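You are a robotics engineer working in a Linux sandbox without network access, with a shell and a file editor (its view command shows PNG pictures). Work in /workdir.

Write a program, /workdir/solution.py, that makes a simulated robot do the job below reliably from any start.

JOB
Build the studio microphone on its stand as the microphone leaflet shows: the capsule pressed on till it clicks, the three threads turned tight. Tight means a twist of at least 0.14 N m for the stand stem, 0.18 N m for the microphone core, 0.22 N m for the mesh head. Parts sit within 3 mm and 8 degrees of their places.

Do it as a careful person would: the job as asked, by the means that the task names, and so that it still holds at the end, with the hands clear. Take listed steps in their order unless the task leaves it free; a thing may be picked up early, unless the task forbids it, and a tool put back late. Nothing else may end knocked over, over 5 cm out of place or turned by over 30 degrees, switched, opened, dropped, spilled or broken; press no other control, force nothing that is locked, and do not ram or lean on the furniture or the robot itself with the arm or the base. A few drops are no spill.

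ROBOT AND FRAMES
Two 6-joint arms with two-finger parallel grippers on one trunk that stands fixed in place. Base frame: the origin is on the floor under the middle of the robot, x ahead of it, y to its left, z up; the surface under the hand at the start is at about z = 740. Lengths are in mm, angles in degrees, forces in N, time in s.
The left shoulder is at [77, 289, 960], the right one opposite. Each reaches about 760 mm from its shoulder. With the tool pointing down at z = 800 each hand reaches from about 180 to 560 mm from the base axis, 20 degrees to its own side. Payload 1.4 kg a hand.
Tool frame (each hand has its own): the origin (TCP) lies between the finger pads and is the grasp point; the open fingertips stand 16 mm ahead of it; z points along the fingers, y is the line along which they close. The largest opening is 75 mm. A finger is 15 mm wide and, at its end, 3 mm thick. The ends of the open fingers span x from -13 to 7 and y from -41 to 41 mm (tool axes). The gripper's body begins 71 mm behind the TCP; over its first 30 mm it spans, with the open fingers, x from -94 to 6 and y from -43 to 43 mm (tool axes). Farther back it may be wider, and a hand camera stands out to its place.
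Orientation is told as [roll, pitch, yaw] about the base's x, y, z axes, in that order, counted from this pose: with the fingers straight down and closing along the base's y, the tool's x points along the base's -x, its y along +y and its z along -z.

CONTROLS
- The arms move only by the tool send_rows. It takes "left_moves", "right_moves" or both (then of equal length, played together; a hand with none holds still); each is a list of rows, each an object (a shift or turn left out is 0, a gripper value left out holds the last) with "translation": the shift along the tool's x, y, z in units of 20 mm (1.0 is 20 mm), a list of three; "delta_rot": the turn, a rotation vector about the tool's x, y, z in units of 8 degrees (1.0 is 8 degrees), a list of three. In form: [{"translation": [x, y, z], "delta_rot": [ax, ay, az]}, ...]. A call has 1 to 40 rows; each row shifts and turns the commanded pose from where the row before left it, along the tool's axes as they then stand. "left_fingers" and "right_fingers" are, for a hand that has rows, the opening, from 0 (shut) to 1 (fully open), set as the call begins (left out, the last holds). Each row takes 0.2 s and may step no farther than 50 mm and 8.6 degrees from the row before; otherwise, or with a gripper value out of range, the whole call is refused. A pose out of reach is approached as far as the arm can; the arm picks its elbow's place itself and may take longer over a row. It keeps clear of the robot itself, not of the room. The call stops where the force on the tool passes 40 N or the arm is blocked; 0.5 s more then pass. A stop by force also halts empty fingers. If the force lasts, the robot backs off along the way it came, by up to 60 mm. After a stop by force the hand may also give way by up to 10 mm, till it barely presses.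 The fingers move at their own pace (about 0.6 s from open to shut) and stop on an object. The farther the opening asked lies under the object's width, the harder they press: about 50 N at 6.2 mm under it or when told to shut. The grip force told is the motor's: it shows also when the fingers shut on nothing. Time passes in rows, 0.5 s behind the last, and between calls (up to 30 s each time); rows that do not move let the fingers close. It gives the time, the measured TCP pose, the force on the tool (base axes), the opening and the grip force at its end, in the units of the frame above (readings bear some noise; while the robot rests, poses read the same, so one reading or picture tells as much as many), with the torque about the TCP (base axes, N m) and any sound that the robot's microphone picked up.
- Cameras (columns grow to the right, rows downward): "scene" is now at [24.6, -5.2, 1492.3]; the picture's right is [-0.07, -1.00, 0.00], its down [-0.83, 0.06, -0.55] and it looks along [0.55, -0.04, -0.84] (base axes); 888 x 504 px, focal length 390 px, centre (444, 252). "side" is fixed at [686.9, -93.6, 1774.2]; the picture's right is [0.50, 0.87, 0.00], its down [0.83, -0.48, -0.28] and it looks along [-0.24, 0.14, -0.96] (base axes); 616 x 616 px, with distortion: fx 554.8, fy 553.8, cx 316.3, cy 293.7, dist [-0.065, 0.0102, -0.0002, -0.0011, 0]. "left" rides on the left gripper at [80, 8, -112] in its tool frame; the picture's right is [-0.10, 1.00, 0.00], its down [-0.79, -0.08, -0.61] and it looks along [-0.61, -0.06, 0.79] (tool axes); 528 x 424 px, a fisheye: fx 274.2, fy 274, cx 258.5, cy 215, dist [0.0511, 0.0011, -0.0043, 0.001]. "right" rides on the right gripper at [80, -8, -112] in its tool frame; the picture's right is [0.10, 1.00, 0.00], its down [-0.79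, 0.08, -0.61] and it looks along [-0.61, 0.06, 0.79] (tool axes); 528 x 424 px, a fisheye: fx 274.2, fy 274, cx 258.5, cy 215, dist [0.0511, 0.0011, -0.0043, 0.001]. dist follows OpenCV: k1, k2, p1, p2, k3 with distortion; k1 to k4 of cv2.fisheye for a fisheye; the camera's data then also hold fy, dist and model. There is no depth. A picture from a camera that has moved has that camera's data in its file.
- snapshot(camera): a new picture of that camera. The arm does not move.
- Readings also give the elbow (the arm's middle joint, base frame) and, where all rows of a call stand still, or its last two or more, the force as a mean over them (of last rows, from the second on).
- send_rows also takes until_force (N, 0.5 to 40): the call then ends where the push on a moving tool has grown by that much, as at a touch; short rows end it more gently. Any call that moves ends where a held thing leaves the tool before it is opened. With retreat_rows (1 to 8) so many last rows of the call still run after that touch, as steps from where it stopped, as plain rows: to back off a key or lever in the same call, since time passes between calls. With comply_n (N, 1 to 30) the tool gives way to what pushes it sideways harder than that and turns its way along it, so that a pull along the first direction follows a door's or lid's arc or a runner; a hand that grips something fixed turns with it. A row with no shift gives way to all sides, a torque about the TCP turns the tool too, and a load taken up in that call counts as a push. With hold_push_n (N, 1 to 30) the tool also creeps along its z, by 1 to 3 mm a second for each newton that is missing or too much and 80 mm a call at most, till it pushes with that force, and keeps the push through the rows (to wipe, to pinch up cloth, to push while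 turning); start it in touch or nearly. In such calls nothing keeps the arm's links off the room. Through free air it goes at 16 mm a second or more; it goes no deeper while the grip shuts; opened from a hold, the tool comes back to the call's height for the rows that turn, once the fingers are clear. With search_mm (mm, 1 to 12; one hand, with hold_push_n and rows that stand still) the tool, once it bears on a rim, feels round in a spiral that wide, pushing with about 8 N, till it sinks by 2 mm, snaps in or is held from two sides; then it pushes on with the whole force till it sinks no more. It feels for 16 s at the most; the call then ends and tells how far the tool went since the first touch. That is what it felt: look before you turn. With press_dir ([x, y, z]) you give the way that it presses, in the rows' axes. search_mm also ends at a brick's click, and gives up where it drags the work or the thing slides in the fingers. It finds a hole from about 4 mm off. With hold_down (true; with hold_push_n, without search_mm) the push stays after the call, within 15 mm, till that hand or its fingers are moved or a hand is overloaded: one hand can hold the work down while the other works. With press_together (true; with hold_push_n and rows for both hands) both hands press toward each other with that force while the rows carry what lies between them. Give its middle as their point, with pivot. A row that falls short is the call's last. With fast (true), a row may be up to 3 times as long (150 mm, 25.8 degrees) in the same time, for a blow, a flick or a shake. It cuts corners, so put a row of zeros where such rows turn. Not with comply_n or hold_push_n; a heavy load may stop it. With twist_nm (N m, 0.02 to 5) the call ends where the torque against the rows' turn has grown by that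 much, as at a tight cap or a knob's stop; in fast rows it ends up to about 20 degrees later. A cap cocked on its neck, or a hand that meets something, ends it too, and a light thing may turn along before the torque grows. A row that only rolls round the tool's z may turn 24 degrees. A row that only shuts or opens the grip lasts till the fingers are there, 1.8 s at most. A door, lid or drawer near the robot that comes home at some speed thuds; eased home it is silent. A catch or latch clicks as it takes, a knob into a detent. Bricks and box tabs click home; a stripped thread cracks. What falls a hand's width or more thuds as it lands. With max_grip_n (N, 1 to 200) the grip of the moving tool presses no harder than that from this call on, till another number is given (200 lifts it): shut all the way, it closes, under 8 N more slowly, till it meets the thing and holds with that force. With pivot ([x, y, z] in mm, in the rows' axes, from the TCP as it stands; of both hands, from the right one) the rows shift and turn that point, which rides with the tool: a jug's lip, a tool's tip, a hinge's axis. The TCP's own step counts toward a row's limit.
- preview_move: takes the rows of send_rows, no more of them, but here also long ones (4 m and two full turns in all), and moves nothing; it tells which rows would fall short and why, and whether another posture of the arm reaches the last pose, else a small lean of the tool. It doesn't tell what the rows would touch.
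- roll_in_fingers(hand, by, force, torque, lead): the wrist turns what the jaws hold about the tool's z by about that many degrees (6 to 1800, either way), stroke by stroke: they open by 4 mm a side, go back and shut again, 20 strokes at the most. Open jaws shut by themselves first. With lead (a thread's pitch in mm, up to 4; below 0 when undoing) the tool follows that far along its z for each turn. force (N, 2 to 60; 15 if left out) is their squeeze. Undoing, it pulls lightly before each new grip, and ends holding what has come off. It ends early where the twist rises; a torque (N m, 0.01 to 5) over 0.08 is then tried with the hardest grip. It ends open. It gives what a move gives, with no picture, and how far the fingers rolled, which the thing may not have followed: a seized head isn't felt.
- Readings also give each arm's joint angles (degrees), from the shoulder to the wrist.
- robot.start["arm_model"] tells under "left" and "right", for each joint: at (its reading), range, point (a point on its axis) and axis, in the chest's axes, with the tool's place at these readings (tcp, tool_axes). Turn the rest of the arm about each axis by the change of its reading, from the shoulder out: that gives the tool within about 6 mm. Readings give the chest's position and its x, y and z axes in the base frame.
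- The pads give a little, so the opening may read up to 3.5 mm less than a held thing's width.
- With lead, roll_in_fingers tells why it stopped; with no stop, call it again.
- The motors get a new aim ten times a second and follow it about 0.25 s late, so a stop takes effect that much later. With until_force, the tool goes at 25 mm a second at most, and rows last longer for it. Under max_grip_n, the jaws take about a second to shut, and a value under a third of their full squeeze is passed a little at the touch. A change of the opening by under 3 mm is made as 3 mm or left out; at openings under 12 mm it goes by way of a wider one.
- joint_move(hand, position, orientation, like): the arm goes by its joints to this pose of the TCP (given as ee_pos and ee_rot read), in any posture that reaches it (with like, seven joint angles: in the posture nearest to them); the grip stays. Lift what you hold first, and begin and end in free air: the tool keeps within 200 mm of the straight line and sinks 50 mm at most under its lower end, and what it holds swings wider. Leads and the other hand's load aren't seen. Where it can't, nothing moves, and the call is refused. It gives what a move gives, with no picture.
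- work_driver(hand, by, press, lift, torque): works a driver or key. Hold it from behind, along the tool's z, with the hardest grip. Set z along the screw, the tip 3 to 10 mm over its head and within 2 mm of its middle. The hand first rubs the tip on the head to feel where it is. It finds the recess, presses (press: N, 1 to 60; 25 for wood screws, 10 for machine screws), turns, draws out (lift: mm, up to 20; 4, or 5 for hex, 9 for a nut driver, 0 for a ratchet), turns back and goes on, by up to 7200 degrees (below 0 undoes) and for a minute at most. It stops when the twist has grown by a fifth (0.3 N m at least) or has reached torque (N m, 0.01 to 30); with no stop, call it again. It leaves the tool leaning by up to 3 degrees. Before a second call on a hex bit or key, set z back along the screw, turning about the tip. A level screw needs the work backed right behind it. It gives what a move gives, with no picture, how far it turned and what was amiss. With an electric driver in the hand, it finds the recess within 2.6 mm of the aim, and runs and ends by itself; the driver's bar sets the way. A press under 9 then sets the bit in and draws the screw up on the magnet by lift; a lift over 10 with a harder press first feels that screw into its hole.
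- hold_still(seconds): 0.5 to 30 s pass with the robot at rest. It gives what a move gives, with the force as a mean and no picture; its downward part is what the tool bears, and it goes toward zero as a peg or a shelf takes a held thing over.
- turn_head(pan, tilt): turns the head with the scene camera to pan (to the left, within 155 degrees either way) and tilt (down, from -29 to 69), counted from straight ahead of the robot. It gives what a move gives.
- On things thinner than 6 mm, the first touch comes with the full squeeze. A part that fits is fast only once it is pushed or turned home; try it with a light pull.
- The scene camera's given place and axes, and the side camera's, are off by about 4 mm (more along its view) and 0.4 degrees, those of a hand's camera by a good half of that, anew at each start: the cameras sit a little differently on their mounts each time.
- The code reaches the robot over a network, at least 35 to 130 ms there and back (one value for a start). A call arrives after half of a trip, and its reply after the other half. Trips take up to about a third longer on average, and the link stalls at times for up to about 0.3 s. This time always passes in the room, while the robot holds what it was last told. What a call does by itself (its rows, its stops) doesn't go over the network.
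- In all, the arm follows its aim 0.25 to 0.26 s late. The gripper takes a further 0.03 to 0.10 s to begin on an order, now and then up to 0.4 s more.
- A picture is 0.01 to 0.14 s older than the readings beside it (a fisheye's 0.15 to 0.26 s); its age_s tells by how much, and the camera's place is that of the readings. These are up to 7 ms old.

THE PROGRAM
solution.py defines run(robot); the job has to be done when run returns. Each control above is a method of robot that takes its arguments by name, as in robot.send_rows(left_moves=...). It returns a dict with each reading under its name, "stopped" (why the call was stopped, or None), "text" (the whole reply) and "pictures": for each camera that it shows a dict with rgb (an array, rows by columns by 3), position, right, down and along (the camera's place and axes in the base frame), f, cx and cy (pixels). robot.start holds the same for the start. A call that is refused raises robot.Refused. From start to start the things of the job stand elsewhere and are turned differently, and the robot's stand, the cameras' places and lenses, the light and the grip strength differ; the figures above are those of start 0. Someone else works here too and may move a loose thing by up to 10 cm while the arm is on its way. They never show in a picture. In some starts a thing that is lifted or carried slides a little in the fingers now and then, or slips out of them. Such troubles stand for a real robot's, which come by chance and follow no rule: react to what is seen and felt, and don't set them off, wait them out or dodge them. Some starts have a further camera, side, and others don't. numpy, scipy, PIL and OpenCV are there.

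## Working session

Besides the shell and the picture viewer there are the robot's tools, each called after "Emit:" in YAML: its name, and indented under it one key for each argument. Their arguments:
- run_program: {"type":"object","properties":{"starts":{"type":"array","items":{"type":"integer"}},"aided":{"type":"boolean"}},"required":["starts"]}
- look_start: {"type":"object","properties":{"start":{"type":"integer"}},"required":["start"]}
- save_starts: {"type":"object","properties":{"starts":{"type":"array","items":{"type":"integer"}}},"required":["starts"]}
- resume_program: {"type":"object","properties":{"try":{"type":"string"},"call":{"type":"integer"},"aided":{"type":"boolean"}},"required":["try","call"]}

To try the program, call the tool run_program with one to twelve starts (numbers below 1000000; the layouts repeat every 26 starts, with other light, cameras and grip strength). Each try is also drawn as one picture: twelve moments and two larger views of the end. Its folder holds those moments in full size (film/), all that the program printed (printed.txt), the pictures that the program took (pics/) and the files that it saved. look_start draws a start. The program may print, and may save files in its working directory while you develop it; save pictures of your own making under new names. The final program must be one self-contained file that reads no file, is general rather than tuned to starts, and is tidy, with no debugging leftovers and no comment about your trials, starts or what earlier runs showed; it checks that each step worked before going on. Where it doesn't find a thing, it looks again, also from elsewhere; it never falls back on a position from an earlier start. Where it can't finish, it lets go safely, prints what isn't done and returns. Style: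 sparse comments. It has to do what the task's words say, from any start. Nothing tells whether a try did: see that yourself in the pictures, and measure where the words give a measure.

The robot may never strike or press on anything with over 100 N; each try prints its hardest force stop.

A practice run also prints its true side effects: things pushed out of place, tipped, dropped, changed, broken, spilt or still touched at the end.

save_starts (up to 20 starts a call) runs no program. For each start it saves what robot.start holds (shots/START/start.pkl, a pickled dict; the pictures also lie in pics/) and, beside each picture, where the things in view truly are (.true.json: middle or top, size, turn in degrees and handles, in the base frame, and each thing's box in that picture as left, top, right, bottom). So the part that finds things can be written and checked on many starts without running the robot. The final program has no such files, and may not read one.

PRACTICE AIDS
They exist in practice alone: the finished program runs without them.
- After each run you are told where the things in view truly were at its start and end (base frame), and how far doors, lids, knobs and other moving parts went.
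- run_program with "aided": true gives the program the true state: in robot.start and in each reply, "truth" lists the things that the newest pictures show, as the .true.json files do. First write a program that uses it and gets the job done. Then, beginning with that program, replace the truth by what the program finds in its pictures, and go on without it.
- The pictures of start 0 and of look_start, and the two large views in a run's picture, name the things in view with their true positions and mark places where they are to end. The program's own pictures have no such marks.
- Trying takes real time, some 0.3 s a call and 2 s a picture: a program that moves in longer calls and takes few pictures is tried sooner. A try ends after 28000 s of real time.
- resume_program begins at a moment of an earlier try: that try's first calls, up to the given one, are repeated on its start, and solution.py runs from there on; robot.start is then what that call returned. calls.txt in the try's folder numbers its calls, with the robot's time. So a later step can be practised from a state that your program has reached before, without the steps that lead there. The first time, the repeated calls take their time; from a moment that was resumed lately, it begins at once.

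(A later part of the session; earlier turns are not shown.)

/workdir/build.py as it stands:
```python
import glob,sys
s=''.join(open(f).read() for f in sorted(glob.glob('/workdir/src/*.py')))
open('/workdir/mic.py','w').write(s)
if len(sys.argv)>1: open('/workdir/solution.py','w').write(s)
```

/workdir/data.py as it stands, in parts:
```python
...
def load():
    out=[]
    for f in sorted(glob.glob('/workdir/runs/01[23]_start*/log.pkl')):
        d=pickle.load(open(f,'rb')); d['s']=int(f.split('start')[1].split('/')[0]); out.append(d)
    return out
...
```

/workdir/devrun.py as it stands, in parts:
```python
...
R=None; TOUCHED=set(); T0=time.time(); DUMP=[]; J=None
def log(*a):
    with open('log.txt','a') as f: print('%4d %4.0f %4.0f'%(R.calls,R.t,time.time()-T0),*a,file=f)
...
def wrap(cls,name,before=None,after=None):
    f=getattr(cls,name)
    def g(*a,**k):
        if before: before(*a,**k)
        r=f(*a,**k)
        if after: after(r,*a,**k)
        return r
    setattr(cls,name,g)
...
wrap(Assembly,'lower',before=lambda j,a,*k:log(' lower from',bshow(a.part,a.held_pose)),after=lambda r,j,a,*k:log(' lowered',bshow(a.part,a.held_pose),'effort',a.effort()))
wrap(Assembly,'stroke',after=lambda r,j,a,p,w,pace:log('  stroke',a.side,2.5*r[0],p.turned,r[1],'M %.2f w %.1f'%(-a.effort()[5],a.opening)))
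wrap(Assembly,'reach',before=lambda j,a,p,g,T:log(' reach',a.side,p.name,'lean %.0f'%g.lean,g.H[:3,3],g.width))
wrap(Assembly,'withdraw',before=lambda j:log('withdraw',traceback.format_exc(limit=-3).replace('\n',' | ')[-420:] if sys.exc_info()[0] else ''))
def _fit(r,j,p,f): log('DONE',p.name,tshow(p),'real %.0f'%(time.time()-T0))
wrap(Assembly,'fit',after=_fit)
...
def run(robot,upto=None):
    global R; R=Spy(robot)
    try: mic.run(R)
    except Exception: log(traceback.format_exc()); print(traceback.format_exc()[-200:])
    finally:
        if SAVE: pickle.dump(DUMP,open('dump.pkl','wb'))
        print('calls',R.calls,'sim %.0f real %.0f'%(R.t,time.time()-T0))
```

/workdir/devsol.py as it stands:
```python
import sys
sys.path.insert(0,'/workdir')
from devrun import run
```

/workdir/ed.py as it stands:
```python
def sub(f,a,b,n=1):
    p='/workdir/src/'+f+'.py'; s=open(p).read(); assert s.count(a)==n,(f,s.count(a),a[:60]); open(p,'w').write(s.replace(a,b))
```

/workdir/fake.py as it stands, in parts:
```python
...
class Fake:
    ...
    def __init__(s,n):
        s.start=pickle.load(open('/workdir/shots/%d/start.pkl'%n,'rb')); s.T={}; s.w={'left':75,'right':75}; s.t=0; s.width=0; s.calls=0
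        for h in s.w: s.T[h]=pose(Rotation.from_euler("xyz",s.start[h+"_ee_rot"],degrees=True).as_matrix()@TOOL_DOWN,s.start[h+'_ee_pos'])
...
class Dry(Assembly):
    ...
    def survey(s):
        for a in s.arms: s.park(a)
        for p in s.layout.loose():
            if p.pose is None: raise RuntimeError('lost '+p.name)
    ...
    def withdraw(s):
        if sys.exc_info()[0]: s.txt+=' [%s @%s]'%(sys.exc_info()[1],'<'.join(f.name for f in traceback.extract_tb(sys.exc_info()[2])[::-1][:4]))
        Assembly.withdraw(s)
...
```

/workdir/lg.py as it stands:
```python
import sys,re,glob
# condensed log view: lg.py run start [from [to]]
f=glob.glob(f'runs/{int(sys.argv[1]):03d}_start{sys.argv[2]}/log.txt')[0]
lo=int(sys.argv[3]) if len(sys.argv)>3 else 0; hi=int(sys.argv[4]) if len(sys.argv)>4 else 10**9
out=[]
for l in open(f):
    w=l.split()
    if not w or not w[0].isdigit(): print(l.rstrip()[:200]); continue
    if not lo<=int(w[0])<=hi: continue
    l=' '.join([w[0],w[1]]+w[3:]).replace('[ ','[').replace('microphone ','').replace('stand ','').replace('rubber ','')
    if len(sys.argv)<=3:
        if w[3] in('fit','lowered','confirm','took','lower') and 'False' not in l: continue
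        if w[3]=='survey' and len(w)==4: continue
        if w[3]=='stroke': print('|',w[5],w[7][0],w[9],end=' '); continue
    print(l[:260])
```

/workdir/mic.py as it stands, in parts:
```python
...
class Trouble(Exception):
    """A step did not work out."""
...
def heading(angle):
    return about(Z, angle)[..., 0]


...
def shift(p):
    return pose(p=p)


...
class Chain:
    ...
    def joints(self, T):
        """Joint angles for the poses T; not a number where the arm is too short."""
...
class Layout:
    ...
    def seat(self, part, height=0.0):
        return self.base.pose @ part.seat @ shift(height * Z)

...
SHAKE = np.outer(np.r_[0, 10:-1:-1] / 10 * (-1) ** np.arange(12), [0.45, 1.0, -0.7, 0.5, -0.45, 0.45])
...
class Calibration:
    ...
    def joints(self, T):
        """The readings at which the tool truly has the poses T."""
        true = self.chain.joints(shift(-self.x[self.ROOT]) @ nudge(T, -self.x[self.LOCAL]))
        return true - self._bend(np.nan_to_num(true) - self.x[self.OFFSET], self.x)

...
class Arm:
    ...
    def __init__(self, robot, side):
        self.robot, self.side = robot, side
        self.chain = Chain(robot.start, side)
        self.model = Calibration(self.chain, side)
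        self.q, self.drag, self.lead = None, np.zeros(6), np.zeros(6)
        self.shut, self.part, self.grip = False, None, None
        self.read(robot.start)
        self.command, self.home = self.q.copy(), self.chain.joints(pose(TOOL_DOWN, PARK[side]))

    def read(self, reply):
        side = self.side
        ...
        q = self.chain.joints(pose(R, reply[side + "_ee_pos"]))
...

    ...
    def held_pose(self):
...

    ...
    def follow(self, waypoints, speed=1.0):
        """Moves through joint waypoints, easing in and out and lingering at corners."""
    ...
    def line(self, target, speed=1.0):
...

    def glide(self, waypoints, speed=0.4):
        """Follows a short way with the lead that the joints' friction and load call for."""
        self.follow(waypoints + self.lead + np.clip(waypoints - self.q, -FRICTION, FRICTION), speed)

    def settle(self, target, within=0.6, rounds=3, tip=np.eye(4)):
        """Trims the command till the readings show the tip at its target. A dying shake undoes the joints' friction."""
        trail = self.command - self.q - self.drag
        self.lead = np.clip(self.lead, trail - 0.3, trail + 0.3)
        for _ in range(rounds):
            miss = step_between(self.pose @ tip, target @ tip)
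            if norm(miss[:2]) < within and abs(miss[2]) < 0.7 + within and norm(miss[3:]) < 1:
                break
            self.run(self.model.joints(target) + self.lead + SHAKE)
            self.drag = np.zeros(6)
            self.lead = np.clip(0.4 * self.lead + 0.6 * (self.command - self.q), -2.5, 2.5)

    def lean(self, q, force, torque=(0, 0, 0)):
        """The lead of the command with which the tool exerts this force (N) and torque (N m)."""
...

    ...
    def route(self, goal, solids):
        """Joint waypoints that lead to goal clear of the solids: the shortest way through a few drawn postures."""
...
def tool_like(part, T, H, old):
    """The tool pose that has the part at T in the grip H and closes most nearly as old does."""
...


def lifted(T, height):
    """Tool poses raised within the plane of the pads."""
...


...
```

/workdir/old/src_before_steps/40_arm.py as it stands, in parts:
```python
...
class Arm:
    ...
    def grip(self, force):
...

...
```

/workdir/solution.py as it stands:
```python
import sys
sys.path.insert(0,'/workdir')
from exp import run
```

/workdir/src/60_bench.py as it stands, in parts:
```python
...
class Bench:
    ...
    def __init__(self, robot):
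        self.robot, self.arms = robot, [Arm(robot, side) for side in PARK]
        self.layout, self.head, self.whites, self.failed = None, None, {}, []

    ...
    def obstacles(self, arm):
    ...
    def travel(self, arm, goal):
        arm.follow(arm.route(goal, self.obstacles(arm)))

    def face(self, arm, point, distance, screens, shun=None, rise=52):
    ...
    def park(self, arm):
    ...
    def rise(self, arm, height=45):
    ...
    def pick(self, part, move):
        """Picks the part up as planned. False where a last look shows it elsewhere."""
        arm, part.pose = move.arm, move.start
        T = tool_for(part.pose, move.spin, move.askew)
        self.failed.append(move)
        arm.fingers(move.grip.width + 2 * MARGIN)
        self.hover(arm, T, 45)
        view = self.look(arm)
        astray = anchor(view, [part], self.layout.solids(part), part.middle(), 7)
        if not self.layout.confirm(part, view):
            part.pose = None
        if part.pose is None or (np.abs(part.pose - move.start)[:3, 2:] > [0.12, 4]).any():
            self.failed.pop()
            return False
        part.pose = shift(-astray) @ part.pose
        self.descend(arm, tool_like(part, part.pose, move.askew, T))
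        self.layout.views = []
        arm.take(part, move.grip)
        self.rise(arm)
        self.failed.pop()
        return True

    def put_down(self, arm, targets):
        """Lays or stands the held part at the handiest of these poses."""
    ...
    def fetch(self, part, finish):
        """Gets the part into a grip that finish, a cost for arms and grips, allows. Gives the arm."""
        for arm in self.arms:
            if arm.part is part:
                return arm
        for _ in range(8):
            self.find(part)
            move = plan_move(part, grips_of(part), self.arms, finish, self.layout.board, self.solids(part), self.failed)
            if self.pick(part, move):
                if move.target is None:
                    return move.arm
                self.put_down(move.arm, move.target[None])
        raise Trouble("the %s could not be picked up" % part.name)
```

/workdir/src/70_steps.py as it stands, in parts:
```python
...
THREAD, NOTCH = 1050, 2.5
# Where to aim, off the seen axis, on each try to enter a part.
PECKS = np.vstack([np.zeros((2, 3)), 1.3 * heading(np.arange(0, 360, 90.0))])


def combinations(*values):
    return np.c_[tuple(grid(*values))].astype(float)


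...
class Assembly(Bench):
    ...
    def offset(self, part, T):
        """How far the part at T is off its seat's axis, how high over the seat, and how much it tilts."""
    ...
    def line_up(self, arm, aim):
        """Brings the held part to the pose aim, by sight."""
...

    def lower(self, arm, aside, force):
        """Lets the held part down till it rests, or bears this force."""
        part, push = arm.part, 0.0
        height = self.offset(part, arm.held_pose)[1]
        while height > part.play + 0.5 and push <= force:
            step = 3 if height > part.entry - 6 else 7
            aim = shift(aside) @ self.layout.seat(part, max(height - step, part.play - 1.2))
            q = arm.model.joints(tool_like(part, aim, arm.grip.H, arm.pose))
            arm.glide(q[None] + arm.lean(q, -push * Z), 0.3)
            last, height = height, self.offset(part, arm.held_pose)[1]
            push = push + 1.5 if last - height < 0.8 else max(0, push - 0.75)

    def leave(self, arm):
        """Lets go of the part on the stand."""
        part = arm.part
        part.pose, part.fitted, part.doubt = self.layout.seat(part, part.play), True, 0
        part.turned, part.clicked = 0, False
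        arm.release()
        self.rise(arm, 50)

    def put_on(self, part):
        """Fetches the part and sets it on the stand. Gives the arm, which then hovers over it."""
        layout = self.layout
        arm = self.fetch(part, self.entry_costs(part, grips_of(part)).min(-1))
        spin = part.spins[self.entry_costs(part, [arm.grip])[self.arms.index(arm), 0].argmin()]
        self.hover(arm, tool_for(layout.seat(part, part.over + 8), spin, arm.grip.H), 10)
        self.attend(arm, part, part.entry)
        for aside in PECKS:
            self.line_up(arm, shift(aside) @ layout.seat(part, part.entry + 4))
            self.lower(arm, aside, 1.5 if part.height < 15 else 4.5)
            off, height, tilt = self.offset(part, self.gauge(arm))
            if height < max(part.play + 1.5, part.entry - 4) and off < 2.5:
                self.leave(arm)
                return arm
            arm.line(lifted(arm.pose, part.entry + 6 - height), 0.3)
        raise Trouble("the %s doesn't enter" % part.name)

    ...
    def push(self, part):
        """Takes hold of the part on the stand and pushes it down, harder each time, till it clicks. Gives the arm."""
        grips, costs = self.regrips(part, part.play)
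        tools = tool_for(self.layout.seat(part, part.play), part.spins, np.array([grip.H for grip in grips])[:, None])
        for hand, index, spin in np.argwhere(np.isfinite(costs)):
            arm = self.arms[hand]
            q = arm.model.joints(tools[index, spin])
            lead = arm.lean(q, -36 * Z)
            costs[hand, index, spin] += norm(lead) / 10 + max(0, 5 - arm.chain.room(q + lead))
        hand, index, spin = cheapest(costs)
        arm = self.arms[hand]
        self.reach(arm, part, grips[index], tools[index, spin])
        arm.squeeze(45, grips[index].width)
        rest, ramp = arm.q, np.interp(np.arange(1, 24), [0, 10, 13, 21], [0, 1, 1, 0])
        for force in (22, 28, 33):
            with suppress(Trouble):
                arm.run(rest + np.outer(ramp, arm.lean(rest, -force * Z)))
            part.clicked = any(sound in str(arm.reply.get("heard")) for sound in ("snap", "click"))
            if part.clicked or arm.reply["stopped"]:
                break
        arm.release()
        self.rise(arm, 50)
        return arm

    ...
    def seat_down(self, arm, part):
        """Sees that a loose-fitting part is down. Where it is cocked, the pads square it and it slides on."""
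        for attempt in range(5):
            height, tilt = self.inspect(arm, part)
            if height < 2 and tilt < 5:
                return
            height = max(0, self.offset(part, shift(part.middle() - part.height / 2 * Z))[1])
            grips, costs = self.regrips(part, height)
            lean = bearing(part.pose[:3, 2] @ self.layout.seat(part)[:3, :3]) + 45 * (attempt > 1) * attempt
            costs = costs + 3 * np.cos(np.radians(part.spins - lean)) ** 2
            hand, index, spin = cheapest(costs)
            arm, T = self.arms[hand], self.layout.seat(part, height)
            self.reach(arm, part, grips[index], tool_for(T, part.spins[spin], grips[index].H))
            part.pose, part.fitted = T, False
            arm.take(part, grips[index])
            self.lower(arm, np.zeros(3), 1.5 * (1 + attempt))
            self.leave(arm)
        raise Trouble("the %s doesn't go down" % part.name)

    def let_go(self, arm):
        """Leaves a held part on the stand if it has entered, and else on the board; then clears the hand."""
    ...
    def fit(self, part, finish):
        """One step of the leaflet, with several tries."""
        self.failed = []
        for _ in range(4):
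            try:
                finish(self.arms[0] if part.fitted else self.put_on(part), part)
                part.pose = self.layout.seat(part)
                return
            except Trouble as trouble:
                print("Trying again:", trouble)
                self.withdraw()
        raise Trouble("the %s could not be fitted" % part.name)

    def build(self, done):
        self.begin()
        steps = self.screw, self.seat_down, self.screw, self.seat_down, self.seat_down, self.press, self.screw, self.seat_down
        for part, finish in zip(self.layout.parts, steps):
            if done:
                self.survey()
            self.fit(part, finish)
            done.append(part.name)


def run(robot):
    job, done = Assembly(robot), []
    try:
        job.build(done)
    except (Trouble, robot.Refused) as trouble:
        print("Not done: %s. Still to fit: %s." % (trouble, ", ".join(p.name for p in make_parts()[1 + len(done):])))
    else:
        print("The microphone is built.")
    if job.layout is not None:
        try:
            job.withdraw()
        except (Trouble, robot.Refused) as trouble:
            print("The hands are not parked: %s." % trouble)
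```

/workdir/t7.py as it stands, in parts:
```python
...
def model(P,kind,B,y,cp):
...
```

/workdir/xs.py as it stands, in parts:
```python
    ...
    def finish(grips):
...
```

```bash
cd /workdir; cat > t49.py <<'EOF'
from dev import *
run=int(sys.argv[1])
import glob
allv={}
for f in sorted(glob.glob(f'runs/{run:03d}_start*/data.pkl')):
    D=pickle.load(open(f,'rb')); print(f)
    for name in ('rubber damper','pop shield'):
        for v in sorted(set(d[2] for d in D)):
            r=[d for d in D if d[0]==name and d[2]==v]
            if r: print('  ',name[-6:],v,' '.join(str(len(d[4])) if d[3] else 'X' for d in r),'first land',np.mean([d[4][0][:2] for d in r],0),'sd',np.std([d[4][0][:2] for d in r],0)); allv.setdefault((name,v),[]).extend(r)
for k,r in allv.items(): print(k,'pecks/success %.2f'%(sum(len(d[4]) for d in r)/max(1,sum(d[3] for d in r))),'fails',sum(not d[3] for d in r),len(r))
EOF
python3 t49.py 42; for s in 3 19 0 6; do echo == $s; grep -E "withdraw|!!|Trace" runs/042_start$s/log.txt | cut -c1-20,300-520; done
```

```text
runs/042_start0/data.pkl
   damper D 3 4 3 3 4 X 2 first land [ 1.  -0.1] sd [0.3 0.5]
   damper P 3 8 8 2 3 7 X first land [1.4 0.9] sd [0.3 0.3]
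   damper S 3 4 3 7 X X X first land [1.6 0.6] sd [0.7 0.6]
   damper T 2 2 4 2 2 8 4 first land [1.8 0.7] sd [0.1 0.4]
   shield D X 1 1 first land [0.9 0.3] sd [1.  0.1]
   shield P 6 2 4 first land [4.3 2.9] sd [2.2 0.7]
   shield S 2 8 1 first land [1.6 0.3] sd [1.5 0.8]
   shield T X 4 1 first land [ 1.8 -0.3] sd [1.3 0.8]
runs/042_start19/data.pkl
   damper D X 4 8 7 X 2 1 first land [ 1.2 -1.4] sd [1.  0.4]
   damper P X 2 X X X X X first land [ 1.9 -1. ] sd [0.6 0.3]
   damper S X X X X X X X first land [ 1.5 -0.7] sd [0.5 0.9]
   damper T 2 4 3 2 5 2 1 first land [ 2.  -1.4] sd [1.1 0.7]
   shield D 5 X 5 first land [3.7 0.3] sd [0.4 1.5]
   shield P 2 X X first land [2.2 1.6] sd [1.  0.7]
   shield S X X X first land [2.5 0.8] sd [1.3 0.6]
   shield T 2 X 1 first land [1.6 0. ] sd [1.6 0.5]
runs/042_start3/data.pkl
   damper D 2 4 5 2 2 X X first land [-1.5  0.3] sd [3.1 1.6]
   damper P 1 1 4 2 2 X X first land [-1.3  1. ] sd [3.4 1.5]
   damper S 5 X 2 X X X X first land [-1.4  0.8] sd [3.1 2. ]
   damper T 2 7 3 X 7 7 X first land [-1.1  0.3] sd [3.  1.7]
   shield D 2 3 7 first land [ 1.7 -0. ] sd [0.4 0.6]
   shield P X X X first land [2.2 1.6] sd [0.6 1.2]
   shield S X X X first land [1.1 1.3] sd [0.9 0.5]
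   shield T 2 2 2 first land [ 3.6 -0. ] sd [1.  1.1]
runs/042_start6/data.pkl
   damper D X 3 1 3 2 2 3 first land [ 1.  -0.4] sd [0.4 0.4]
   damper P X X X X 3 X 2 first land [ 1.3 -1.2] sd [0.5 0.4]
   damper S X X 3 4 X 1 5 first land [ 1.  -0.8] sd [0.7 0.6]
   damper T 2 2 2 5 2 2 1 first land [ 1.6 -0.9] sd [0.7 0.6]
   shield D 4 4 8 first land [ 1.7 -0. ] sd [1.  0.7]
   shield P 4 X X first land [2.  0.6] sd [0.7 0.9]
   shield S 2 X X first land [1.8 0.7] sd [0.7 1.1]
   shield T 2 1 2 first land [ 2.  -0.4] sd [1. 0.]
('rubber damper', 'D') pecks/success 5.36 fails 6 28
('rubber damper', 'P') pecks/success 11.43 fails 14 28
('rubber damper', 'S') pecks/success 18.10 fails 18 28
('rubber damper', 'T') pecks/success 3.88 fails 2 28
('pop shield', 'D') pecks/success 5.60 fails 2 12
('pop shield', 'P') pecks/success 14.80 fails 7 12
('pop shield', 'S') pecks/success 19.25 fails 8 12
('pop shield', 'T') pecks/success 3.50 fails 2 12
== 3
 615 1596 1938 withd.py", line 1914, in inspect |     raise Trouble("the %s is not on the stand" % part.name) | mic.Trouble: the rubber damper is not on the stand | 
 822 2143 2633 withd
== 19
 625 1553 1818 withd.py", line 1914, in inspect |     raise Trouble("the %s is not on the stand" % part.name) | mic.Trouble: the rubber damper is not on the stand | 
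 836 2134 2570    !!
 839 2137 2578 withdmic.py", line 1914, in inspect |     raise Trouble("the %s is not on the stand" % part.name) | mic.Trouble: the pop shield is not on the stand | 
 848 2155 2597 withd
== 0
 713 1829 2017 withd
== 6
  41   95  118    !!
  41   95  118 withdmic.Trouble: the left hand was stopped: stopped in row 6 (left hand): the held thing left the tool; the commanded pose is now the measured one | 
 764 1867 2108 withd
```

```bash
cd /workdir; grep TRIAL runs/042_start19/log.txt | sed -n '1,14p;29,36p' | cut -c22-250 | sed 's/\[ */[/g; s/  */ /g'; echo;  grep TRIAL runs/042_start3/log.txt | sed -n '18,28p' | cut -c22-250 | sed 's/\[ */[/g; s/  */ /g'
```

```text
damper P False 8 [1.5 -0.9 0.8] [-0.1 0.2 -0. ] [0.1 0.4 -0.1] [0.3 0.3 -0. ] [-0. 0.6 -0.2] [1.2 -0.1 0.8] [-0.1 0.6 -0.1] [-0.1 0.2 -0.4] TRUE [0. 0. 19.] y-172 t2
damper S False 8 [2.2 -1.9 1.1] [0. 0.4 0.7] [0. 0.1 0.6] [0.4 0.1 0.6] [1.4 0.6 1.1] [-0.1 -1.5 0.9] [-0.7 -0.4 1.2] [1. -1.9 0.9] TRUE [1. -3. 20.] y-170 t2
damper D False 8 [2.1 -1.2 1.3] [1.3 -0. 0.9] [0.1 0.4 0.5] [-0.1 -0.9 1. ] [-0.5 -0.4 1.1] [-0.8 -0.1 0.5] [-0.8 -0.3 0.1] [0.6 -0.6 1.3] TRUE [1. -1. 20.] y-171 t2
damper T True 2 [2.3 -2.1 1. ] [-1.5 0.3 -4.6] TRUE [-1. 0. 14.] y-171 t1
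damper P True 2 [0.7 -1.6 1.2] [-0.7 0.5 -2.9] TRUE [0. 1. 16.] y-171 t1
damper S False 8 [1.2 -0.6 1. ] [0.9 0.7 0.8] [0.8 0. 0.5] [-1. -1.2 1.1] [-0.8 -0.6 0.7] [-1. -0.4 0.7] [-0.5 -1.3 0.4] [0.6 -0.5 1.1] TRUE [2. 0. 20.] y-170 t1
damper D True 4 [1.7 -1.3 1.1] [0.9 0.2 0.9] [0.6 0.1 1.2] [-0.6 0.5 -2. ] TRUE [0. 0. 17.] y-171 t1
damper T True 4 [2. -2. 1.2] [1.2 -0.2 1. ] [0.6 0. 0.9] [-0.7 1.1 -4.2] TRUE [-1. 0. 14.] y-171 t1
damper P False 8 [1.4 -1.1 1.8] [0.7 -0.1 1. ] [1.3 -0.2 1.1] [0. 0.7 0.8] [0. 1. 0.7] [1. 0.9 0.9] [1. 0.9 0.8] [1. 0.8 0.9] TRUE [1. 1. 20.] y-171 t2
damper S False 8 [2.2 0.6 1. ] [0.3 -0.1 0.4] [0.1 -0.3 0.2] [-0.1 0.2 0.3] [0.3 -1.8 1. ] [-1.2 -0.5 -1.8] [0.1 -1.1 0.7] [0.5 0.3 0.7] TRUE [2. 1. 20.] y-170 t2
damper D True 8 [1.4 -2.1 0.8] [-0.2 -0.6 -1.6] [1.7 -1.4 0.7] [0.9 0.2 0.4] [1. -0. 0.8] [-0.8 1.5 0.6] [-0.9 0.9 -0.9] [-0.4 1.1 -4.2] TRUE [-1. 0. 15.] y-171 t1
damper T True 3 [2. -1. 1.1] [1.1 -0.3 1. ] [-0.3 1.4 -4. ] TRUE [-1. 0. 15.] y-171 t1
damper P False 8 [2.6 -1. 0.9] [1.3 0.1 1.2] [-0.1 -0.7 0.2] [-1.4 -0.2 -1.5] [-1.2 -0.4 -0.7] [-0.7 -0.7 -0.1] [-1. -0.6 -0.1] [-0.3 -1.1 1.2] TRUE [1. -1. 21.] y-171 t1
damper S False 8 [1.6 -1. 1.6] [0. -0.4 0.5] [0.1 -0.6 0.4] [-0.3 -0.9 1. ] [-0.1 0.2 1.1] [1.1 1.1 1.6] [1.7 1.4 1.3] [-0.4 -1.7 1.1] TRUE [0. -2. 21.] y-172 t1
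shield P True 2 [1.1 1.1 1.3] [-0.2 -0.1 -2.1] TRUE [0. 0. 11.5] y-90 t0
shield S False 8 [2.2 0.5 2.5] [0.7 -1.1 -1.7] [0.4 0.5 0.9] [0.5 1.1 0.6] [0.6 1.5 1.1] [-0.6 1.5 -2. ] [0.5 -0.3 1.9] [0.5 -0.4 1.6] TRUE [0. -1. 14.5] y-90 t1
shield D True 5 [4.3 2.1 3.1] [1.1 -1.2 1. ] [0.2 0.3 0.7] [-0.4 0.9 0. ] [-0.8 0.8 -2.1] TRUE [-2. -1. 10.5] y-90 t1
shield T True 2 [2.3 0.1 1.2] [0.7 1. -3.2] TRUE [0. 1. 9.5] y-90 t1
shield P False 8 [2. 1.2 2.5] [0.6 0.3 0.8] [0.1 0.3 -0.7] [-1.3 0.4 1.3] [-1.5 0.4 1. ] [-0.7 -0.4 1.7] [-0.5 -0.6 2. ] [0.4 -1.6 1.5] TRUE [0. -1. 14.5] y-91 t0
shield S False 8 [1.1 0.3 2.1] [0.4 0.6 1.4] [-0.3 0.5 -1.7] [0.1 1.6 1.6] [2.8 -0.3 3.7] [1.7 -0.7 3. ] [-0.2 -0.2 1.9] [0.1 0.7 2. ] TRUE [-1. 0. 14.5] y-91 t1
shield D False 8 [3.3 -1.5 3.1] [1.3 1.8 1.8] [0.2 1.8 2.2] [-0.1 2.4 1.1] [-0.5 1. 2.3] [0.3 0.6 3.4] [0.6 -0.1 2.5] [-0.5 1.3 0.2] TRUE [-1. -1. 12.5] y-91 t1
shield T False 8 [3. 0.6 2.9] [1.2 2.5 -1.8] [1.1 0.1 2.8] [1.7 -0.3 2.9] [1. 0.8 2.3] [5. 0.8 4. ] [4.7 -1. 3.9] [5.2 -1.7 4. ] TRUE [3. -4. 16.5] y-91 t1

damper S False 8 [-0.8 0.1 0.8] [0.4 0.1 0. ] [-1. 0.7 0.6] [0.3 0.4 0.9] [-0.4 -0.3 0.7] [-0.2 0.1 0.5] [-0.4 -0.2 0.5] [-0.3 -0.2 0. ] TRUE [-1. -1. 20.] y163 t1
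damper D True 2 [-2. 0.4 0.4] [-0.5 0.6 -6.5] TRUE [-1. 0. 13.] y163 t2
damper T True 7 [-1.6 0.6 0.6] [-1.6 1.8 0.5] [0.1 0.3 0.5] [-0.5 -0.8 0.4] [0.1 -1.2 0.9] [-1.3 -0.6 0.4] [-0.4 1. -10.1] TRUE [-1. 0. 9.] y163 t1
damper P False 8 [-4.4 2.6 0.5] [-2.8 0.9 0.9] [-1.2 0.4 0.5] [-2.1 0.8 0.5] [-2.5 0.9 0.5] [-1.4 0.7 0.5] [-2. 0.8 0.4] [-1.2 0.3 0.4] TRUE [-2. 0. 20.] y163 t1
damper S False 8 [-4.2 2.5 -0.1] [-4.1 2.1 0.3] [-3.6 0.2 0. ] [-5. -0.1 0.2] [-4.9 -0.8 0.2] [-5.1 -1.5 0.3] [-5.1 -1.7 0.6] [-5. -1.8 0.4] TRUE [-6. -2. 20.] y162 t1
damper D False 8 [-4.2 1.9 0.2] [-2.3 0.8 0.7] [-1.2 0.2 0.2] [-1.2 -0.3 0.4] [-1.3 -0.6 0.7] [-2.1 0.7 0.3] [-1.1 0.5 0.3] [-0.5 0.8 0.2] TRUE [-2. -1. 20.] y163 t1
damper T True 7 [-2. 0.8 -0. ] [-1.8 0.3 0.4] [-0.6 -0.6 0.2] [-0.7 -0.6 0.2] [-1. -1.2 0.2] [-1.2 0.1 -0.1] [0.4 0.8 -6. ] TRUE [-1. 0. 14.] y164 t6
damper P False 8 [-8.2 3.9 0.7] [-8.7 4.1 0.4] [-8.5 4. 0.4] [-8.6 4.1 0.3] [-8.9 4.3 0.3] [-8.4 3.9 0.6] [-9.3 4.5 0.4] [-8.7 4.2 0.4] TRUE [-10. 2. 20.] y165 t0
damper S False 8 [-7.7 5. 0.1] [-7.9 4.5 0.2] [-8.2 4.3 -0. ] [-8.1 4. 0.2] [-8.3 3.8 0.2] [-8.3 3.8 0.1] [-7.8 3.9 0.1] [-8.1 3.3 0. ] TRUE [-10. 1. 20.] y165 t1
damper D False 8 [-7.3 3.4 -0. ] [-7.4 4.4 -0. ] [-7.2 5.5 0.4] [-7.1 4.9 0. ] [-7.1 4.1 0.2] [-8. 4.3 -0.1] [-7.9 3.9 -0.1] [-8.5 4.1 0. ] TRUE [-11. 2. 20.] y165 t1
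damper T False 8 [-7.8 4.1 -0.1] [-7. 4.5 0. ] [-6.5 4.2 -0. ] [-6.3 4.4 -0. ] [-6.5 4.2 0. ] [-6.7 3.5 0.1] [-6.6 3.5 -0. ] [-6.6 3.2 -0.1] TRUE [-9. 1. 20.] y165 t1
```

```bash
cd /workdir; python3 lg.py 42 6 20 60 | cut -c1-200; python3 lg.py 42 6 745 800 | cut -c1-330;  python3 lg.py 42 19 825 860 | cut -c1-330; ls runs/042_start6/ runs/042_start6/film | head -30
```

```text
22 56 confirm stem True err [-1.9 -0.7 0.1] 0deg TRUE [434. 253. 764.] y-90 t90
25 65 took stem w 22.4 lean 94.8 [27.9 0. 10.5] F 26.8
35 81 confirm stem True err [-2.2 -0.9 0. ] 2deg TRUE [325. 222. 764.] y-136 t90
35 81 plan stem left lean 60 w 24 [27.1 0. 25.3] cost 0.0 spin 180 None
37 85 confirm stem True err [-2.1 -0.8 0.3] 2deg TRUE [325. 222. 764.] y-136 t90
40 93 took stem w 22.4 lean 59.8 [26.5 0. 26. ] F 27.1
41 95 !! None stopped in row 6 (left hand): the held thing left the tool; the commanded pose is now the measured one
41 95 withdraw 7, in follow | self.run(np.vstack([rows, rows[-1], rows[-1]])) | ~~~~~~~~^^^^^^^^^^^^^^^^^^^^^^^^^^^^^^^^^^^^^^^ | File "/workdir/mic.py", line 1255, in run | raise Trouble("the %s hand
49 105 survey stem:None
746 1836 lower from [0.4 -1.2 18.2] tilt [-0.2 -0.4]
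756 1851 lowered [-0.2 0. 1.6] tilt [-0.2 0.2] effort [4.9 0.2 -6.1 0.1 -0.3 0.6]
762 1860 fit pop shield prior [0. 0. 0.] tilt [0. 0.] -> [1.4 -0.2 -0.3] tilt [0.1 -0.2] e 0.86 c 0.66 anch [-0.1 -0. -0.2] [0.4 0. -0.2] TRUE [2. 0. 0.5] y-91 t1
764 1867 withdraw
766 1880 LEAD at park right [0.3 0.7 -1. -0.4 0.3 0.5]
828 2120 lower from [-0.2 -1.4 18.1] tilt [-0.9 -0.8]
833 2128 lowered [0.5 -0.7 16.4] tilt [-0.6 -0.4] effort [2.7 4.4 -5.7 -0.4 0. -0.8]
836 2134 !! thud None
839 2137 fit pop shield prior [0. 0. 0.] tilt [0. 0.] -> [0.6 -3.5 1.1] tilt [1.9 2.5] e 0.05 c -1.76 anch [0.3 -0.6 0.3] [1. -0.1 0.2] TRUE [-106. 136. -109.5] y-116 t90
839 2137 withdraw uild | try: s.trials(part,var,n) | ~~~~~~~~^^^^^^^^^^^^ | File "/workdir/exp.py", line 46, in trials | s.lower(arm,np.zeros(3),4.5); s.leave(arm); s.inspect(arm,part) | ~~~~~~~~~^^^^^^^^^^ | File "/workdir/mic.py", line 1914, in inspect | rai
844 2153 LEAD at park right [0.9 -1.7 0.7 0.2 -0.5 -1.6]
848 2155 survey damper:None
848 2155 withdraw
runs/042_start6/:
calls.txt
data.pkl
dump.pkl
film
film.png
log.txt
pics
printed.txt
solution.py

runs/042_start6/film:
00_0s.png
01_54s.png
02_105s.png
03_199s.png
04_313s.png
05_459s.png
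06_670s.png
07_827s.png
08_1021s.png
09_1326s.png
10_1580s.png
11_1883s.png
```

View /workdir/runs/042_start6/film.png

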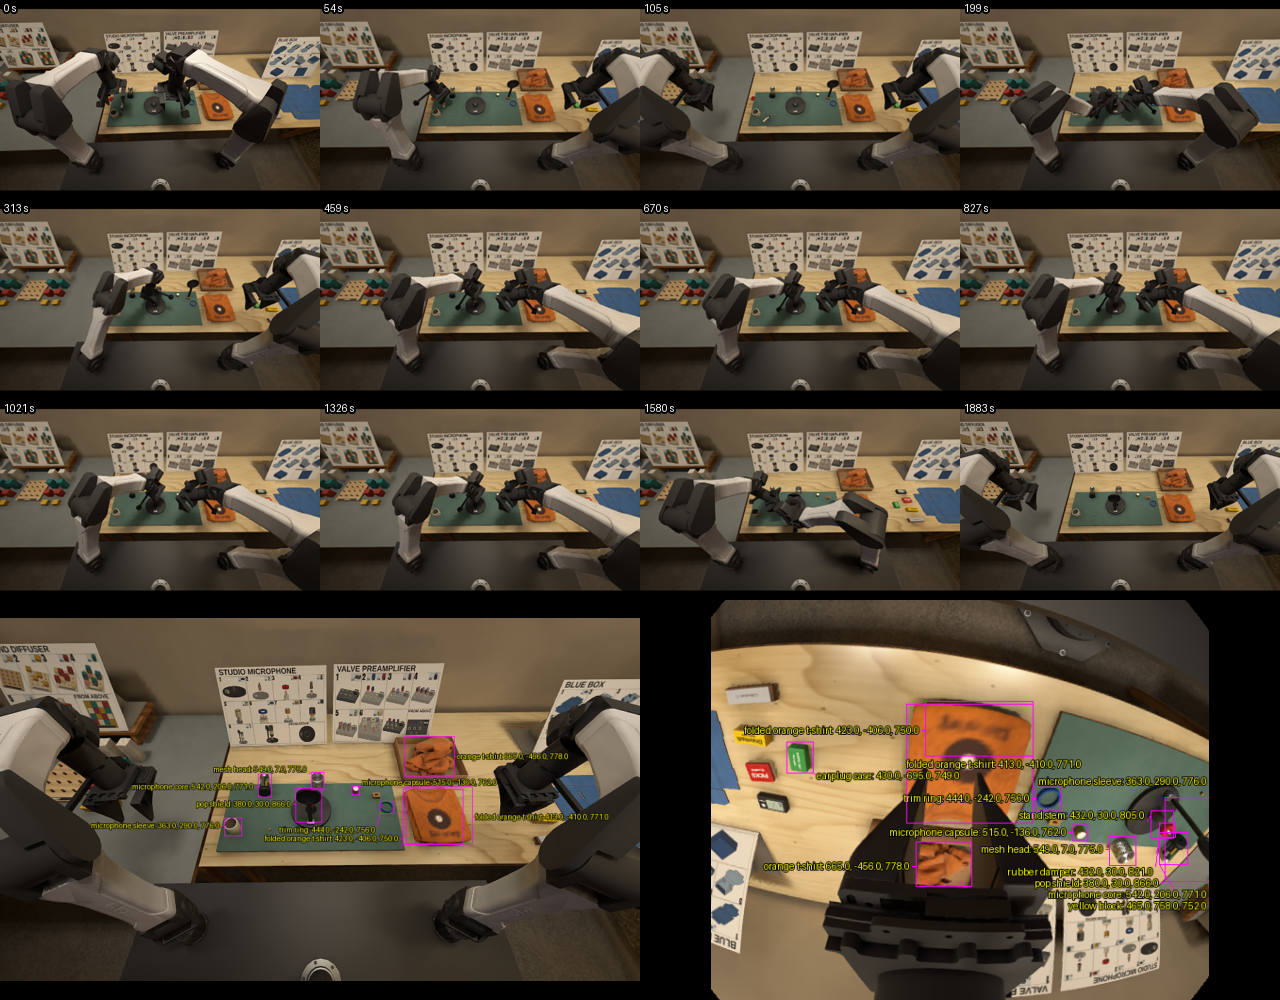

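```bash
cd /workdir
cat > /tmp/e2.py <<'EOF'
from ed import sub
sub('40_arm','self.q, self.drag, self.lead = None, np.zeros(6), np.zeros(6)','self.q, self.drag = None, np.zeros(6)')
sub('40_arm','''        """Follows a short way with the lead that the joints' friction and load call for."""
        self.follow(waypoints + self.lead + np.clip(''','''        """Follows a short way with the lead that the joints' friction calls for."""
        self.follow(waypoints + np.clip(''')
sub('40_arm','''        """Trims the command till the readings show the tip at its target. A dying shake undoes the joints' friction."""
        trail = self.command - self.q - self.drag
        self.lead = np.clip(self.lead, trail - 0.3, trail + 0.3)
''','''        """Brings the tip to its target. A dying shake undoes the joints' friction and shows where the command truly is."""
        self.command = np.clip(self.command, self.q + self.drag - 0.3, self.q + self.drag + 0.3)
''')
sub('40_arm','''            self.run(self.model.joints(target) + self.lead + SHAKE)
            self.drag = np.zeros(6)
            self.lead = np.clip(0.4 * self.lead + 0.6 * (self.command - self.q), -2.5, 2.5)
''','''            self.run(self.model.joints(target) + SHAKE)
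            self.drag, self.command = np.zeros(6), 0.4 * self.command + 0.6 * self.q
''')
sub('60_bench','''        arm.follow(arm.route(goal, self.obstacles(arm)))
''','''        try:
            way = arm.route(goal, self.obstacles(arm))
        except Trouble:
            self.rise(arm, 50)
            way = arm.route(goal, self.obstacles(arm))
        arm.follow(way)
''')
sub('60_bench','''        self.rise(arm)
        self.failed.pop()
        return True
''','''        self.rise(arm)
        return True
''')
sub('60_bench','''                self.put_down(move.arm, move.target[None])
''','''                self.put_down(move.arm, move.target[None])
                self.tried.pop()
''')
sub('60_bench','self.failed','self.tried',4)
sub('70_steps','self.failed','self.tried')
sub('70_steps','''# Where to aim, off the seen axis, on each try to enter a part.
PECKS = np.vstack([np.zeros((2, 3)), 1.3 * heading(np.arange(0, 360, 90.0))])
''','''# Where to aim, off the seen axis, on each try to enter a part.
AIMS = np.vstack([np.zeros(3), heading(np.arange(0, 360, 120.0))])
# The way in which a part feels for its entry, and how hard it presses (N) along it.
SPIRAL = np.r_[1, 2.5, np.linspace(4, 0, 22)][:, None] * heading(100.0 * np.arange(24))
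SPIRAL[:, 2] = np.interp(np.arange(24), [0, 4], [3, -1.5])
TOUCH = np.interp(np.arange(24), [2, 6], [0, 1]) * (1 + 0.7 * (-1) ** np.arange(1, 25))
''')
s=open('/workdir/src/70_steps.py').read()
a=s.index('    def lower(self'); b=s.index('    def leave(self')
s=s[:a]+'''    def holding(self, arm, spots):
        """Joint angles that hold the part upright at these spots over its seat."""
        return arm.model.joints(shift(spots) @ tool_like(arm.part, self.layout.seat(arm.part), arm.grip.H, arm.pose))

    def spot(self, arm):
        return arm.held_pose[:3, 3] - self.layout.seat(arm.part)[:3, 3]

    def feel_in(self, arm, aim):
        """Slides the held part lightly over its entry, in narrowing circles round aim, till it slips in."""
        entry, middle = arm.part.entry, aim
        for _ in range(4):
            q = self.holding(arm, middle + SPIRAL + entry * Z)
            arm.run(q + np.outer(TOUCH, arm.lean(q[-1], -Z)))
            if self.spot(arm)[2] < entry - 1.5:
                break
            middle = middle + np.clip(0.6 * (aim - self.spot(arm)), -1.5, 1.5) * [1, 1, 0]

    def lower(self, arm, force):
        """Lets the held part down till it rests, or bears this force; shakes it where it sticks."""
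        part, push, height = arm.part, 0.0, self.spot(arm)[2]
        while height > part.play + 0.5 and push <= force:
            step = 3 if height > part.entry - 6 else 7
            q = self.holding(arm, max(height - step, part.play - 1.2) * Z)
            q = q + arm.lean(q, -push * Z)
            if push >= 1.5 and height > part.play + 1.5:
                arm.run(q + SHAKE)
            else:
                arm.glide(q[None], 0.3)
            last, height = height, self.spot(arm)[2]
            push = push + 1.5 if last - height < 0.8 else max(0, push - 0.75)

'''+s[b:]
open('/workdir/src/70_steps.py','w').write(s)
sub('70_steps','''        for aside in PECKS:
            self.line_up(arm, shift(aside) @ layout.seat(part, part.entry + 4))
            self.lower(arm, aside, 1.5 if part.height < 15 else 4.5)
''','''        for aim in AIMS:
            self.line_up(arm, shift(aim) @ layout.seat(part, part.entry + 4))
            self.feel_in(arm, aim)
            self.lower(arm, 1.5 if part.radius > 2 * part.height else 4.5)
''')
sub('70_steps','arm.line(lifted(arm.pose, part.entry + 6 - height), 0.3)','arm.line(lifted(arm.pose, part.entry + 8 - height), 0.3)')
sub('70_steps','self.lower(arm, np.zeros(3), 1.5 * (1 + attempt))','self.lower(arm, 1.5 * (1 + attempt))')
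sub('70_steps','if height < 2 and tilt < 5:','if height < (2 if part.round else 5) and tilt < 5:')
sub('70_steps','''        self.tried = []
        for _ in range(4):
            try:
                finish(''','''        self.tried = []
        for attempt in range(5):
            try:
                if attempt:
                    self.withdraw()
                if not part.fitted and not self.layout.views:
                    self.survey()
                finish(''')
sub('70_steps','''            except Trouble as trouble:
                print("Trying again:", trouble)
                self.withdraw()
''','''            except self.mishaps as trouble:
                print("Trouble with the %s: %s." % (part.name, trouble))
''')
sub('70_steps','''            if done:
                self.survey()
''','')
sub('70_steps','''    except (Trouble, robot.Refused) as trouble:
        print("Not done''','''    except job.mishaps as trouble:
        print("Not done''')
sub('70_steps','''        except (Trouble, robot.Refused) as trouble:
            print("The hands''','''        except job.mishaps as trouble:
            print("The hands''')
sub('70_steps','''                with suppress(Trouble):
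                    self.let_go(arm)
        for arm in self.arms:
            with suppress(Trouble):
                self.park(arm)
''','''                with suppress(*self.mishaps):
                    self.let_go(arm)
        for arm in self.arms:
            with suppress(*self.mishaps):
                self.park(arm)
''')
sub('60_bench','''self.tried = None, None, {}, []
''','''self.tried = None, None, {}, []
        self.mishaps = Trouble, ValueError, robot.Refused
''')
EOF
python3 - <<'EOF'
import sys; sys.path.insert(0,'/workdir'); exec(open('/tmp/e2.py').read())
EOF
grep -n "views" src/60_bench.py src/70_steps.py; grep -n "lead" src/*.py; grep -n "failed" fake.py devrun.py
```

```text
src/60_bench.py:168:        self.layout.views = []
src/70_steps.py:55:        layout, views = self.layout, [self.look(hand) for hand in hands]
src/70_steps.py:57:        for hand, view in zip(hands, views):
src/70_steps.py:60:        return views, [solid for other in below for solid in other.solids()]
src/70_steps.py:65:        views, below = self.watch([arm, self.other(arm)], part, arm.held_pose)
src/70_steps.py:68:        find = fit_free(views, part, arm.pose @ squared(arm.grip.H, arm.grip).H, side, below, spread, SLIPS)
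src/70_steps.py:80:        views, below = self.watch([arm, self.other(arm)], part, part.pose)
src/70_steps.py:82:        find = fit_free(views, part, self.layout.seat(part), X, below, np.array([0.7, 0.7, 3, 2, 2, 0]), far)
src/70_steps.py:298:                if not part.fitted and not self.layout.views:
src/40_arm.py:185:        """Follows a short way with the lead that the joints' friction calls for."""
src/40_arm.py:199:        """The lead of the command with which the tool exerts this force (N) and torque (N m)."""
src/40_arm.py:274:        """Postures that lead from q, step by step, to more room, and on upward from there."""
src/40_arm.py:286:        """Joint waypoints that lead to goal clear of the solids: the shortest way through a few drawn postures."""
src/50_grasp.py:164:        raise Trouble("no grip on the %s leads to its place" % part.name)
src/70_steps.py:221:            lead = arm.lean(q, -36 * Z)
src/70_steps.py:222:            costs[hand, index, spin] += norm(lead) / 10 + max(0, 5 - arm.chain.room(q + lead))
```

```bash
cd /workdir; python3 - <<'EOF'
s=open('devrun.py').read()
s=s.replace("wrap(Assembly,'stroke'","""def _fb(j,a,aim): j.c0=R.calls
wrap(Assembly,'feel_in',before=_fb,after=lambda r,j,a,aim:log(' felt',a.part.name,R.calls-j.c0,j.spot(a)-a.part.entry*Z,'w %.1f'%a.opening))
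wrap(Assembly,'stroke'""",1)
s=s.replace("wrap(Assembly,'withdraw',before=lambda j:log('withdraw',traceback.format_exc(limit=-3).replace('\\n',' | ')[-420:] if sys.exc_info()[0] else ''))",
"""def _tr(s,*a):
    Exception.__init__(s,*a)
    if R: log('  TROUBLE',*a,'<',*[f.name for f in traceback.extract_stack()[::-1] if f.filename.endswith('mic.py')][:6])
Trouble.__init__=_tr
def _pr(*a):
    if sys.exc_info()[0] and not isinstance(sys.exc_info()[1],Trouble): log(traceback.format_exc()[-900:])
    log('PRINT',*a); print(*a)
mic.print=_pr
wrap(Assembly,'withdraw',before=lambda j:log('withdraw'))""")
s=s.replace("        print('calls',R.calls,'sim %.0f real %.0f'%(R.t,time.time()-T0))","        import resource; print('calls',R.calls,'sim %.0f real %.0f cpu %.0f MB %.0f'%(R.t,time.time()-T0,time.process_time(),resource.getrusage(resource.RUSAGE_SELF).ru_maxrss/1024))")
open('devrun.py','w').write(s)
EOF
python3 build.py; cp devsol.py solution.py; python3 -c "import devrun"; grep -n "failed" fake.py; export OMP_NUM_THREADS=1 OPENBLAS_NUM_THREADS=1; sed -n 1,200p fake.py | cut -c1-220
```

```text
"""Planning-only dry run with perfect kinematics and stubbed vision."""
from dev import *
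import mic,json,glob,traceback,multiprocessing as mp,os
def layout_truth(s):
    tr={}
    for f in glob.glob('/workdir/shots/%d/pics/*.true.json'%s): tr.update({t['name']:t for t in json.load(open(f))['things']})
    return tr
class Refused(Exception): pass
class Fake:
    Refused=Refused
    def __init__(s,n):
        s.start=pickle.load(open('/workdir/shots/%d/start.pkl'%n,'rb')); s.T={}; s.w={'left':75,'right':75}; s.t=0; s.width=0; s.calls=0
        for h in s.w: s.T[h]=pose(Rotation.from_euler("xyz",s.start[h+"_ee_rot"],degrees=True).as_matrix()@TOOL_DOWN,s.start[h+'_ee_pos'])
    def reply(s):
        r={'stopped':None,'heard':'snap','time':s.t}; s.calls+=1
        for h,T in s.T.items(): r[h+'_ee_pos']=T[:3,3]; r[h+'_ee_rot']=Rotation.from_matrix(T[:3,:3]@TOOL_DOWN).as_euler('xyz',degrees=True); r[h+'_gripper_width']=s.w[h]
        return r
    def joint_move(s,hand,position,orientation): s.T[hand]=pose(TOOL_DOWN,position); s.t+=1; return s.reply()
    def send_rows(s,**k):
        for h in s.T:
            for row in k.get(h+'_moves',[]):
                assert norm(np.array(row['translation']))<=2.5 and norm(np.array(row['delta_rot']))<=8.6/8
                s.T[h]=s.T[h]@pose(turn(np.array(row['delta_rot'])*8),np.array(row['translation'])*20); s.t+=.2
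            if h+'_fingers' in k: s.w[h]=k[h+'_fingers']*75 or s.width-1
        s.t+=.6; return s.reply()
mic.FRICTION=np.zeros(6)+1e-9
class Dry(Assembly):
    def begin(s):
        for a in s.arms: a.go_home()
        s.layout=L=Layout(s.board)
        for p in L.parts[:-1]: p.pose=p.rest(s.poses[p.name](p)[None],s.board)[0]; p.doubt=1
        L.confirm=lambda p,v:setattr(p,'doubt',0) or True; L.note=lambda v:None; L.base.doubt=.5
        s.sweep(2)
    def survey(s):
        for a in s.arms: s.park(a)
        for p in s.layout.loose():
            if p.pose is None: raise RuntimeError('lost '+p.name)
    def look(s,a): return None
    def watch(s,*a): return None,None
    def gauge(s,arm): return arm.held_pose
    def face(s,arm,*a,**k):
        ok=Assembly.face(s,arm,*a,**k)
        if not ok: s.txt+=' NOFACE'
        return ok
    def inspect(s,arm,part):
        s.attend(arm,part,part.height/2); part.pose=s.layout.seat(part); return 0,0
    def stroke(s,arm,part,way,pace):
        arm.effort=lambda:np.r_[0,0,0,0,0,-.5*(part.turned>1085)]
        if part.turned==0: s.txt+=' S%.0f'%(len(way)*2.5)
        return Assembly.stroke(s,arm,part,way,pace)
    def pick(s,part,m):
        s.txt+=' %s%.0f/%.0f'%(m.arm.side[0],m.grip.lean,m.grip.width)+('a%.0f'%angle_between(m.askew[:3,2],m.grip.H[:3,2]))*bool(abs(m.askew[1,2])>.01)+('' if m.target is None else '>%s'%'LU'[int(m.target[2,2]>.9)])
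        w=m.arm.way_out; m.arm.fingers(m.grip.width+13); n=len(w(tool_for(m.start,m.spin,m.askew),45,s.obstacles(m.arm))); s.txt+='W%d'%n*(n<17)
        return Assembly.pick(s,part,m)
    def fit(s,part,f):
        s.txt+='\n   '+part.name.split()[-1]+':'; t=time.process_time()
        try: Assembly.fit(s,part,f)
        except Trouble as e:
            s.txt+=' FAILED'; part.pose=s.layout.seat(part); part.fitted=True
        s.txt+=' (%.0fs)'%(time.process_time()-t)
    def withdraw(s):
        if sys.exc_info()[0]: s.txt+=' [%s @%s]'%(sys.exc_info()[1],'<'.join(f.name for f in traceback.extract_tb(sys.exc_info()[2])[::-1][:4]))
        Assembly.withdraw(s)
_sq=Arm.squeeze
def sq(a,f,w): a.robot.width=w; _sq(a,f,w)
Arm.squeeze=sq
Arm.lean=lambda a,q,f,t=0:np.zeros(6)
mic.print=lambda *a:None
mic.anchor=lambda *a:np.zeros(3)
def make(n,jit=0):
    rng=np.random.default_rng(n); tr=layout_truth(n%26); J=Dry(Fake(n%26)); J.txt=''
    J.board=shift(np.round(np.array(tr['pop shield']['centre'])+[-72,240,0],-1)*[1,1,0]+[0,0,752])
    J.poses={k:(lambda p,k=k,sg=rng.choice([1,-1]):truth_pose(p,tr[NAMES[k]],sg,J.board)) for k in NAMES}
    for a in J.arms: a.model.x[:9]=rng.normal(size=9)*a.model.SPREAD[:9]*.8
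    return J
def one(a):
    n,only=a; J=make(n)
    try:
        if only:
            J.begin(); steps=J.screw,J.seat_down,J.screw,J.seat_down,J.seat_down,J.press,J.screw,J.seat_down
            for p,f in zip(J.layout.parts,steps):
                if p.name.split()[-1] in only: J.survey(); J.fit(p,f)
                else: p.pose=J.layout.seat(p); p.fitted=True
        else: J.build([])
        J.withdraw()
    except Trouble as e: J.txt+=' END[%s]'%e
    except Exception: J.txt+=traceback.format_exc()[-500:]
    return '== %d base %s t%.0f'%(n,J.layout.base.pose[:2,3],J.robot.t)+J.txt.replace('\n   ',' | ')
if __name__=='__main__':
    with mp.Pool(2) as P:
        for r in P.imap(one,[(n,sys.argv[2:]) for n in eval(sys.argv[1])]): print(r,flush=True)
```

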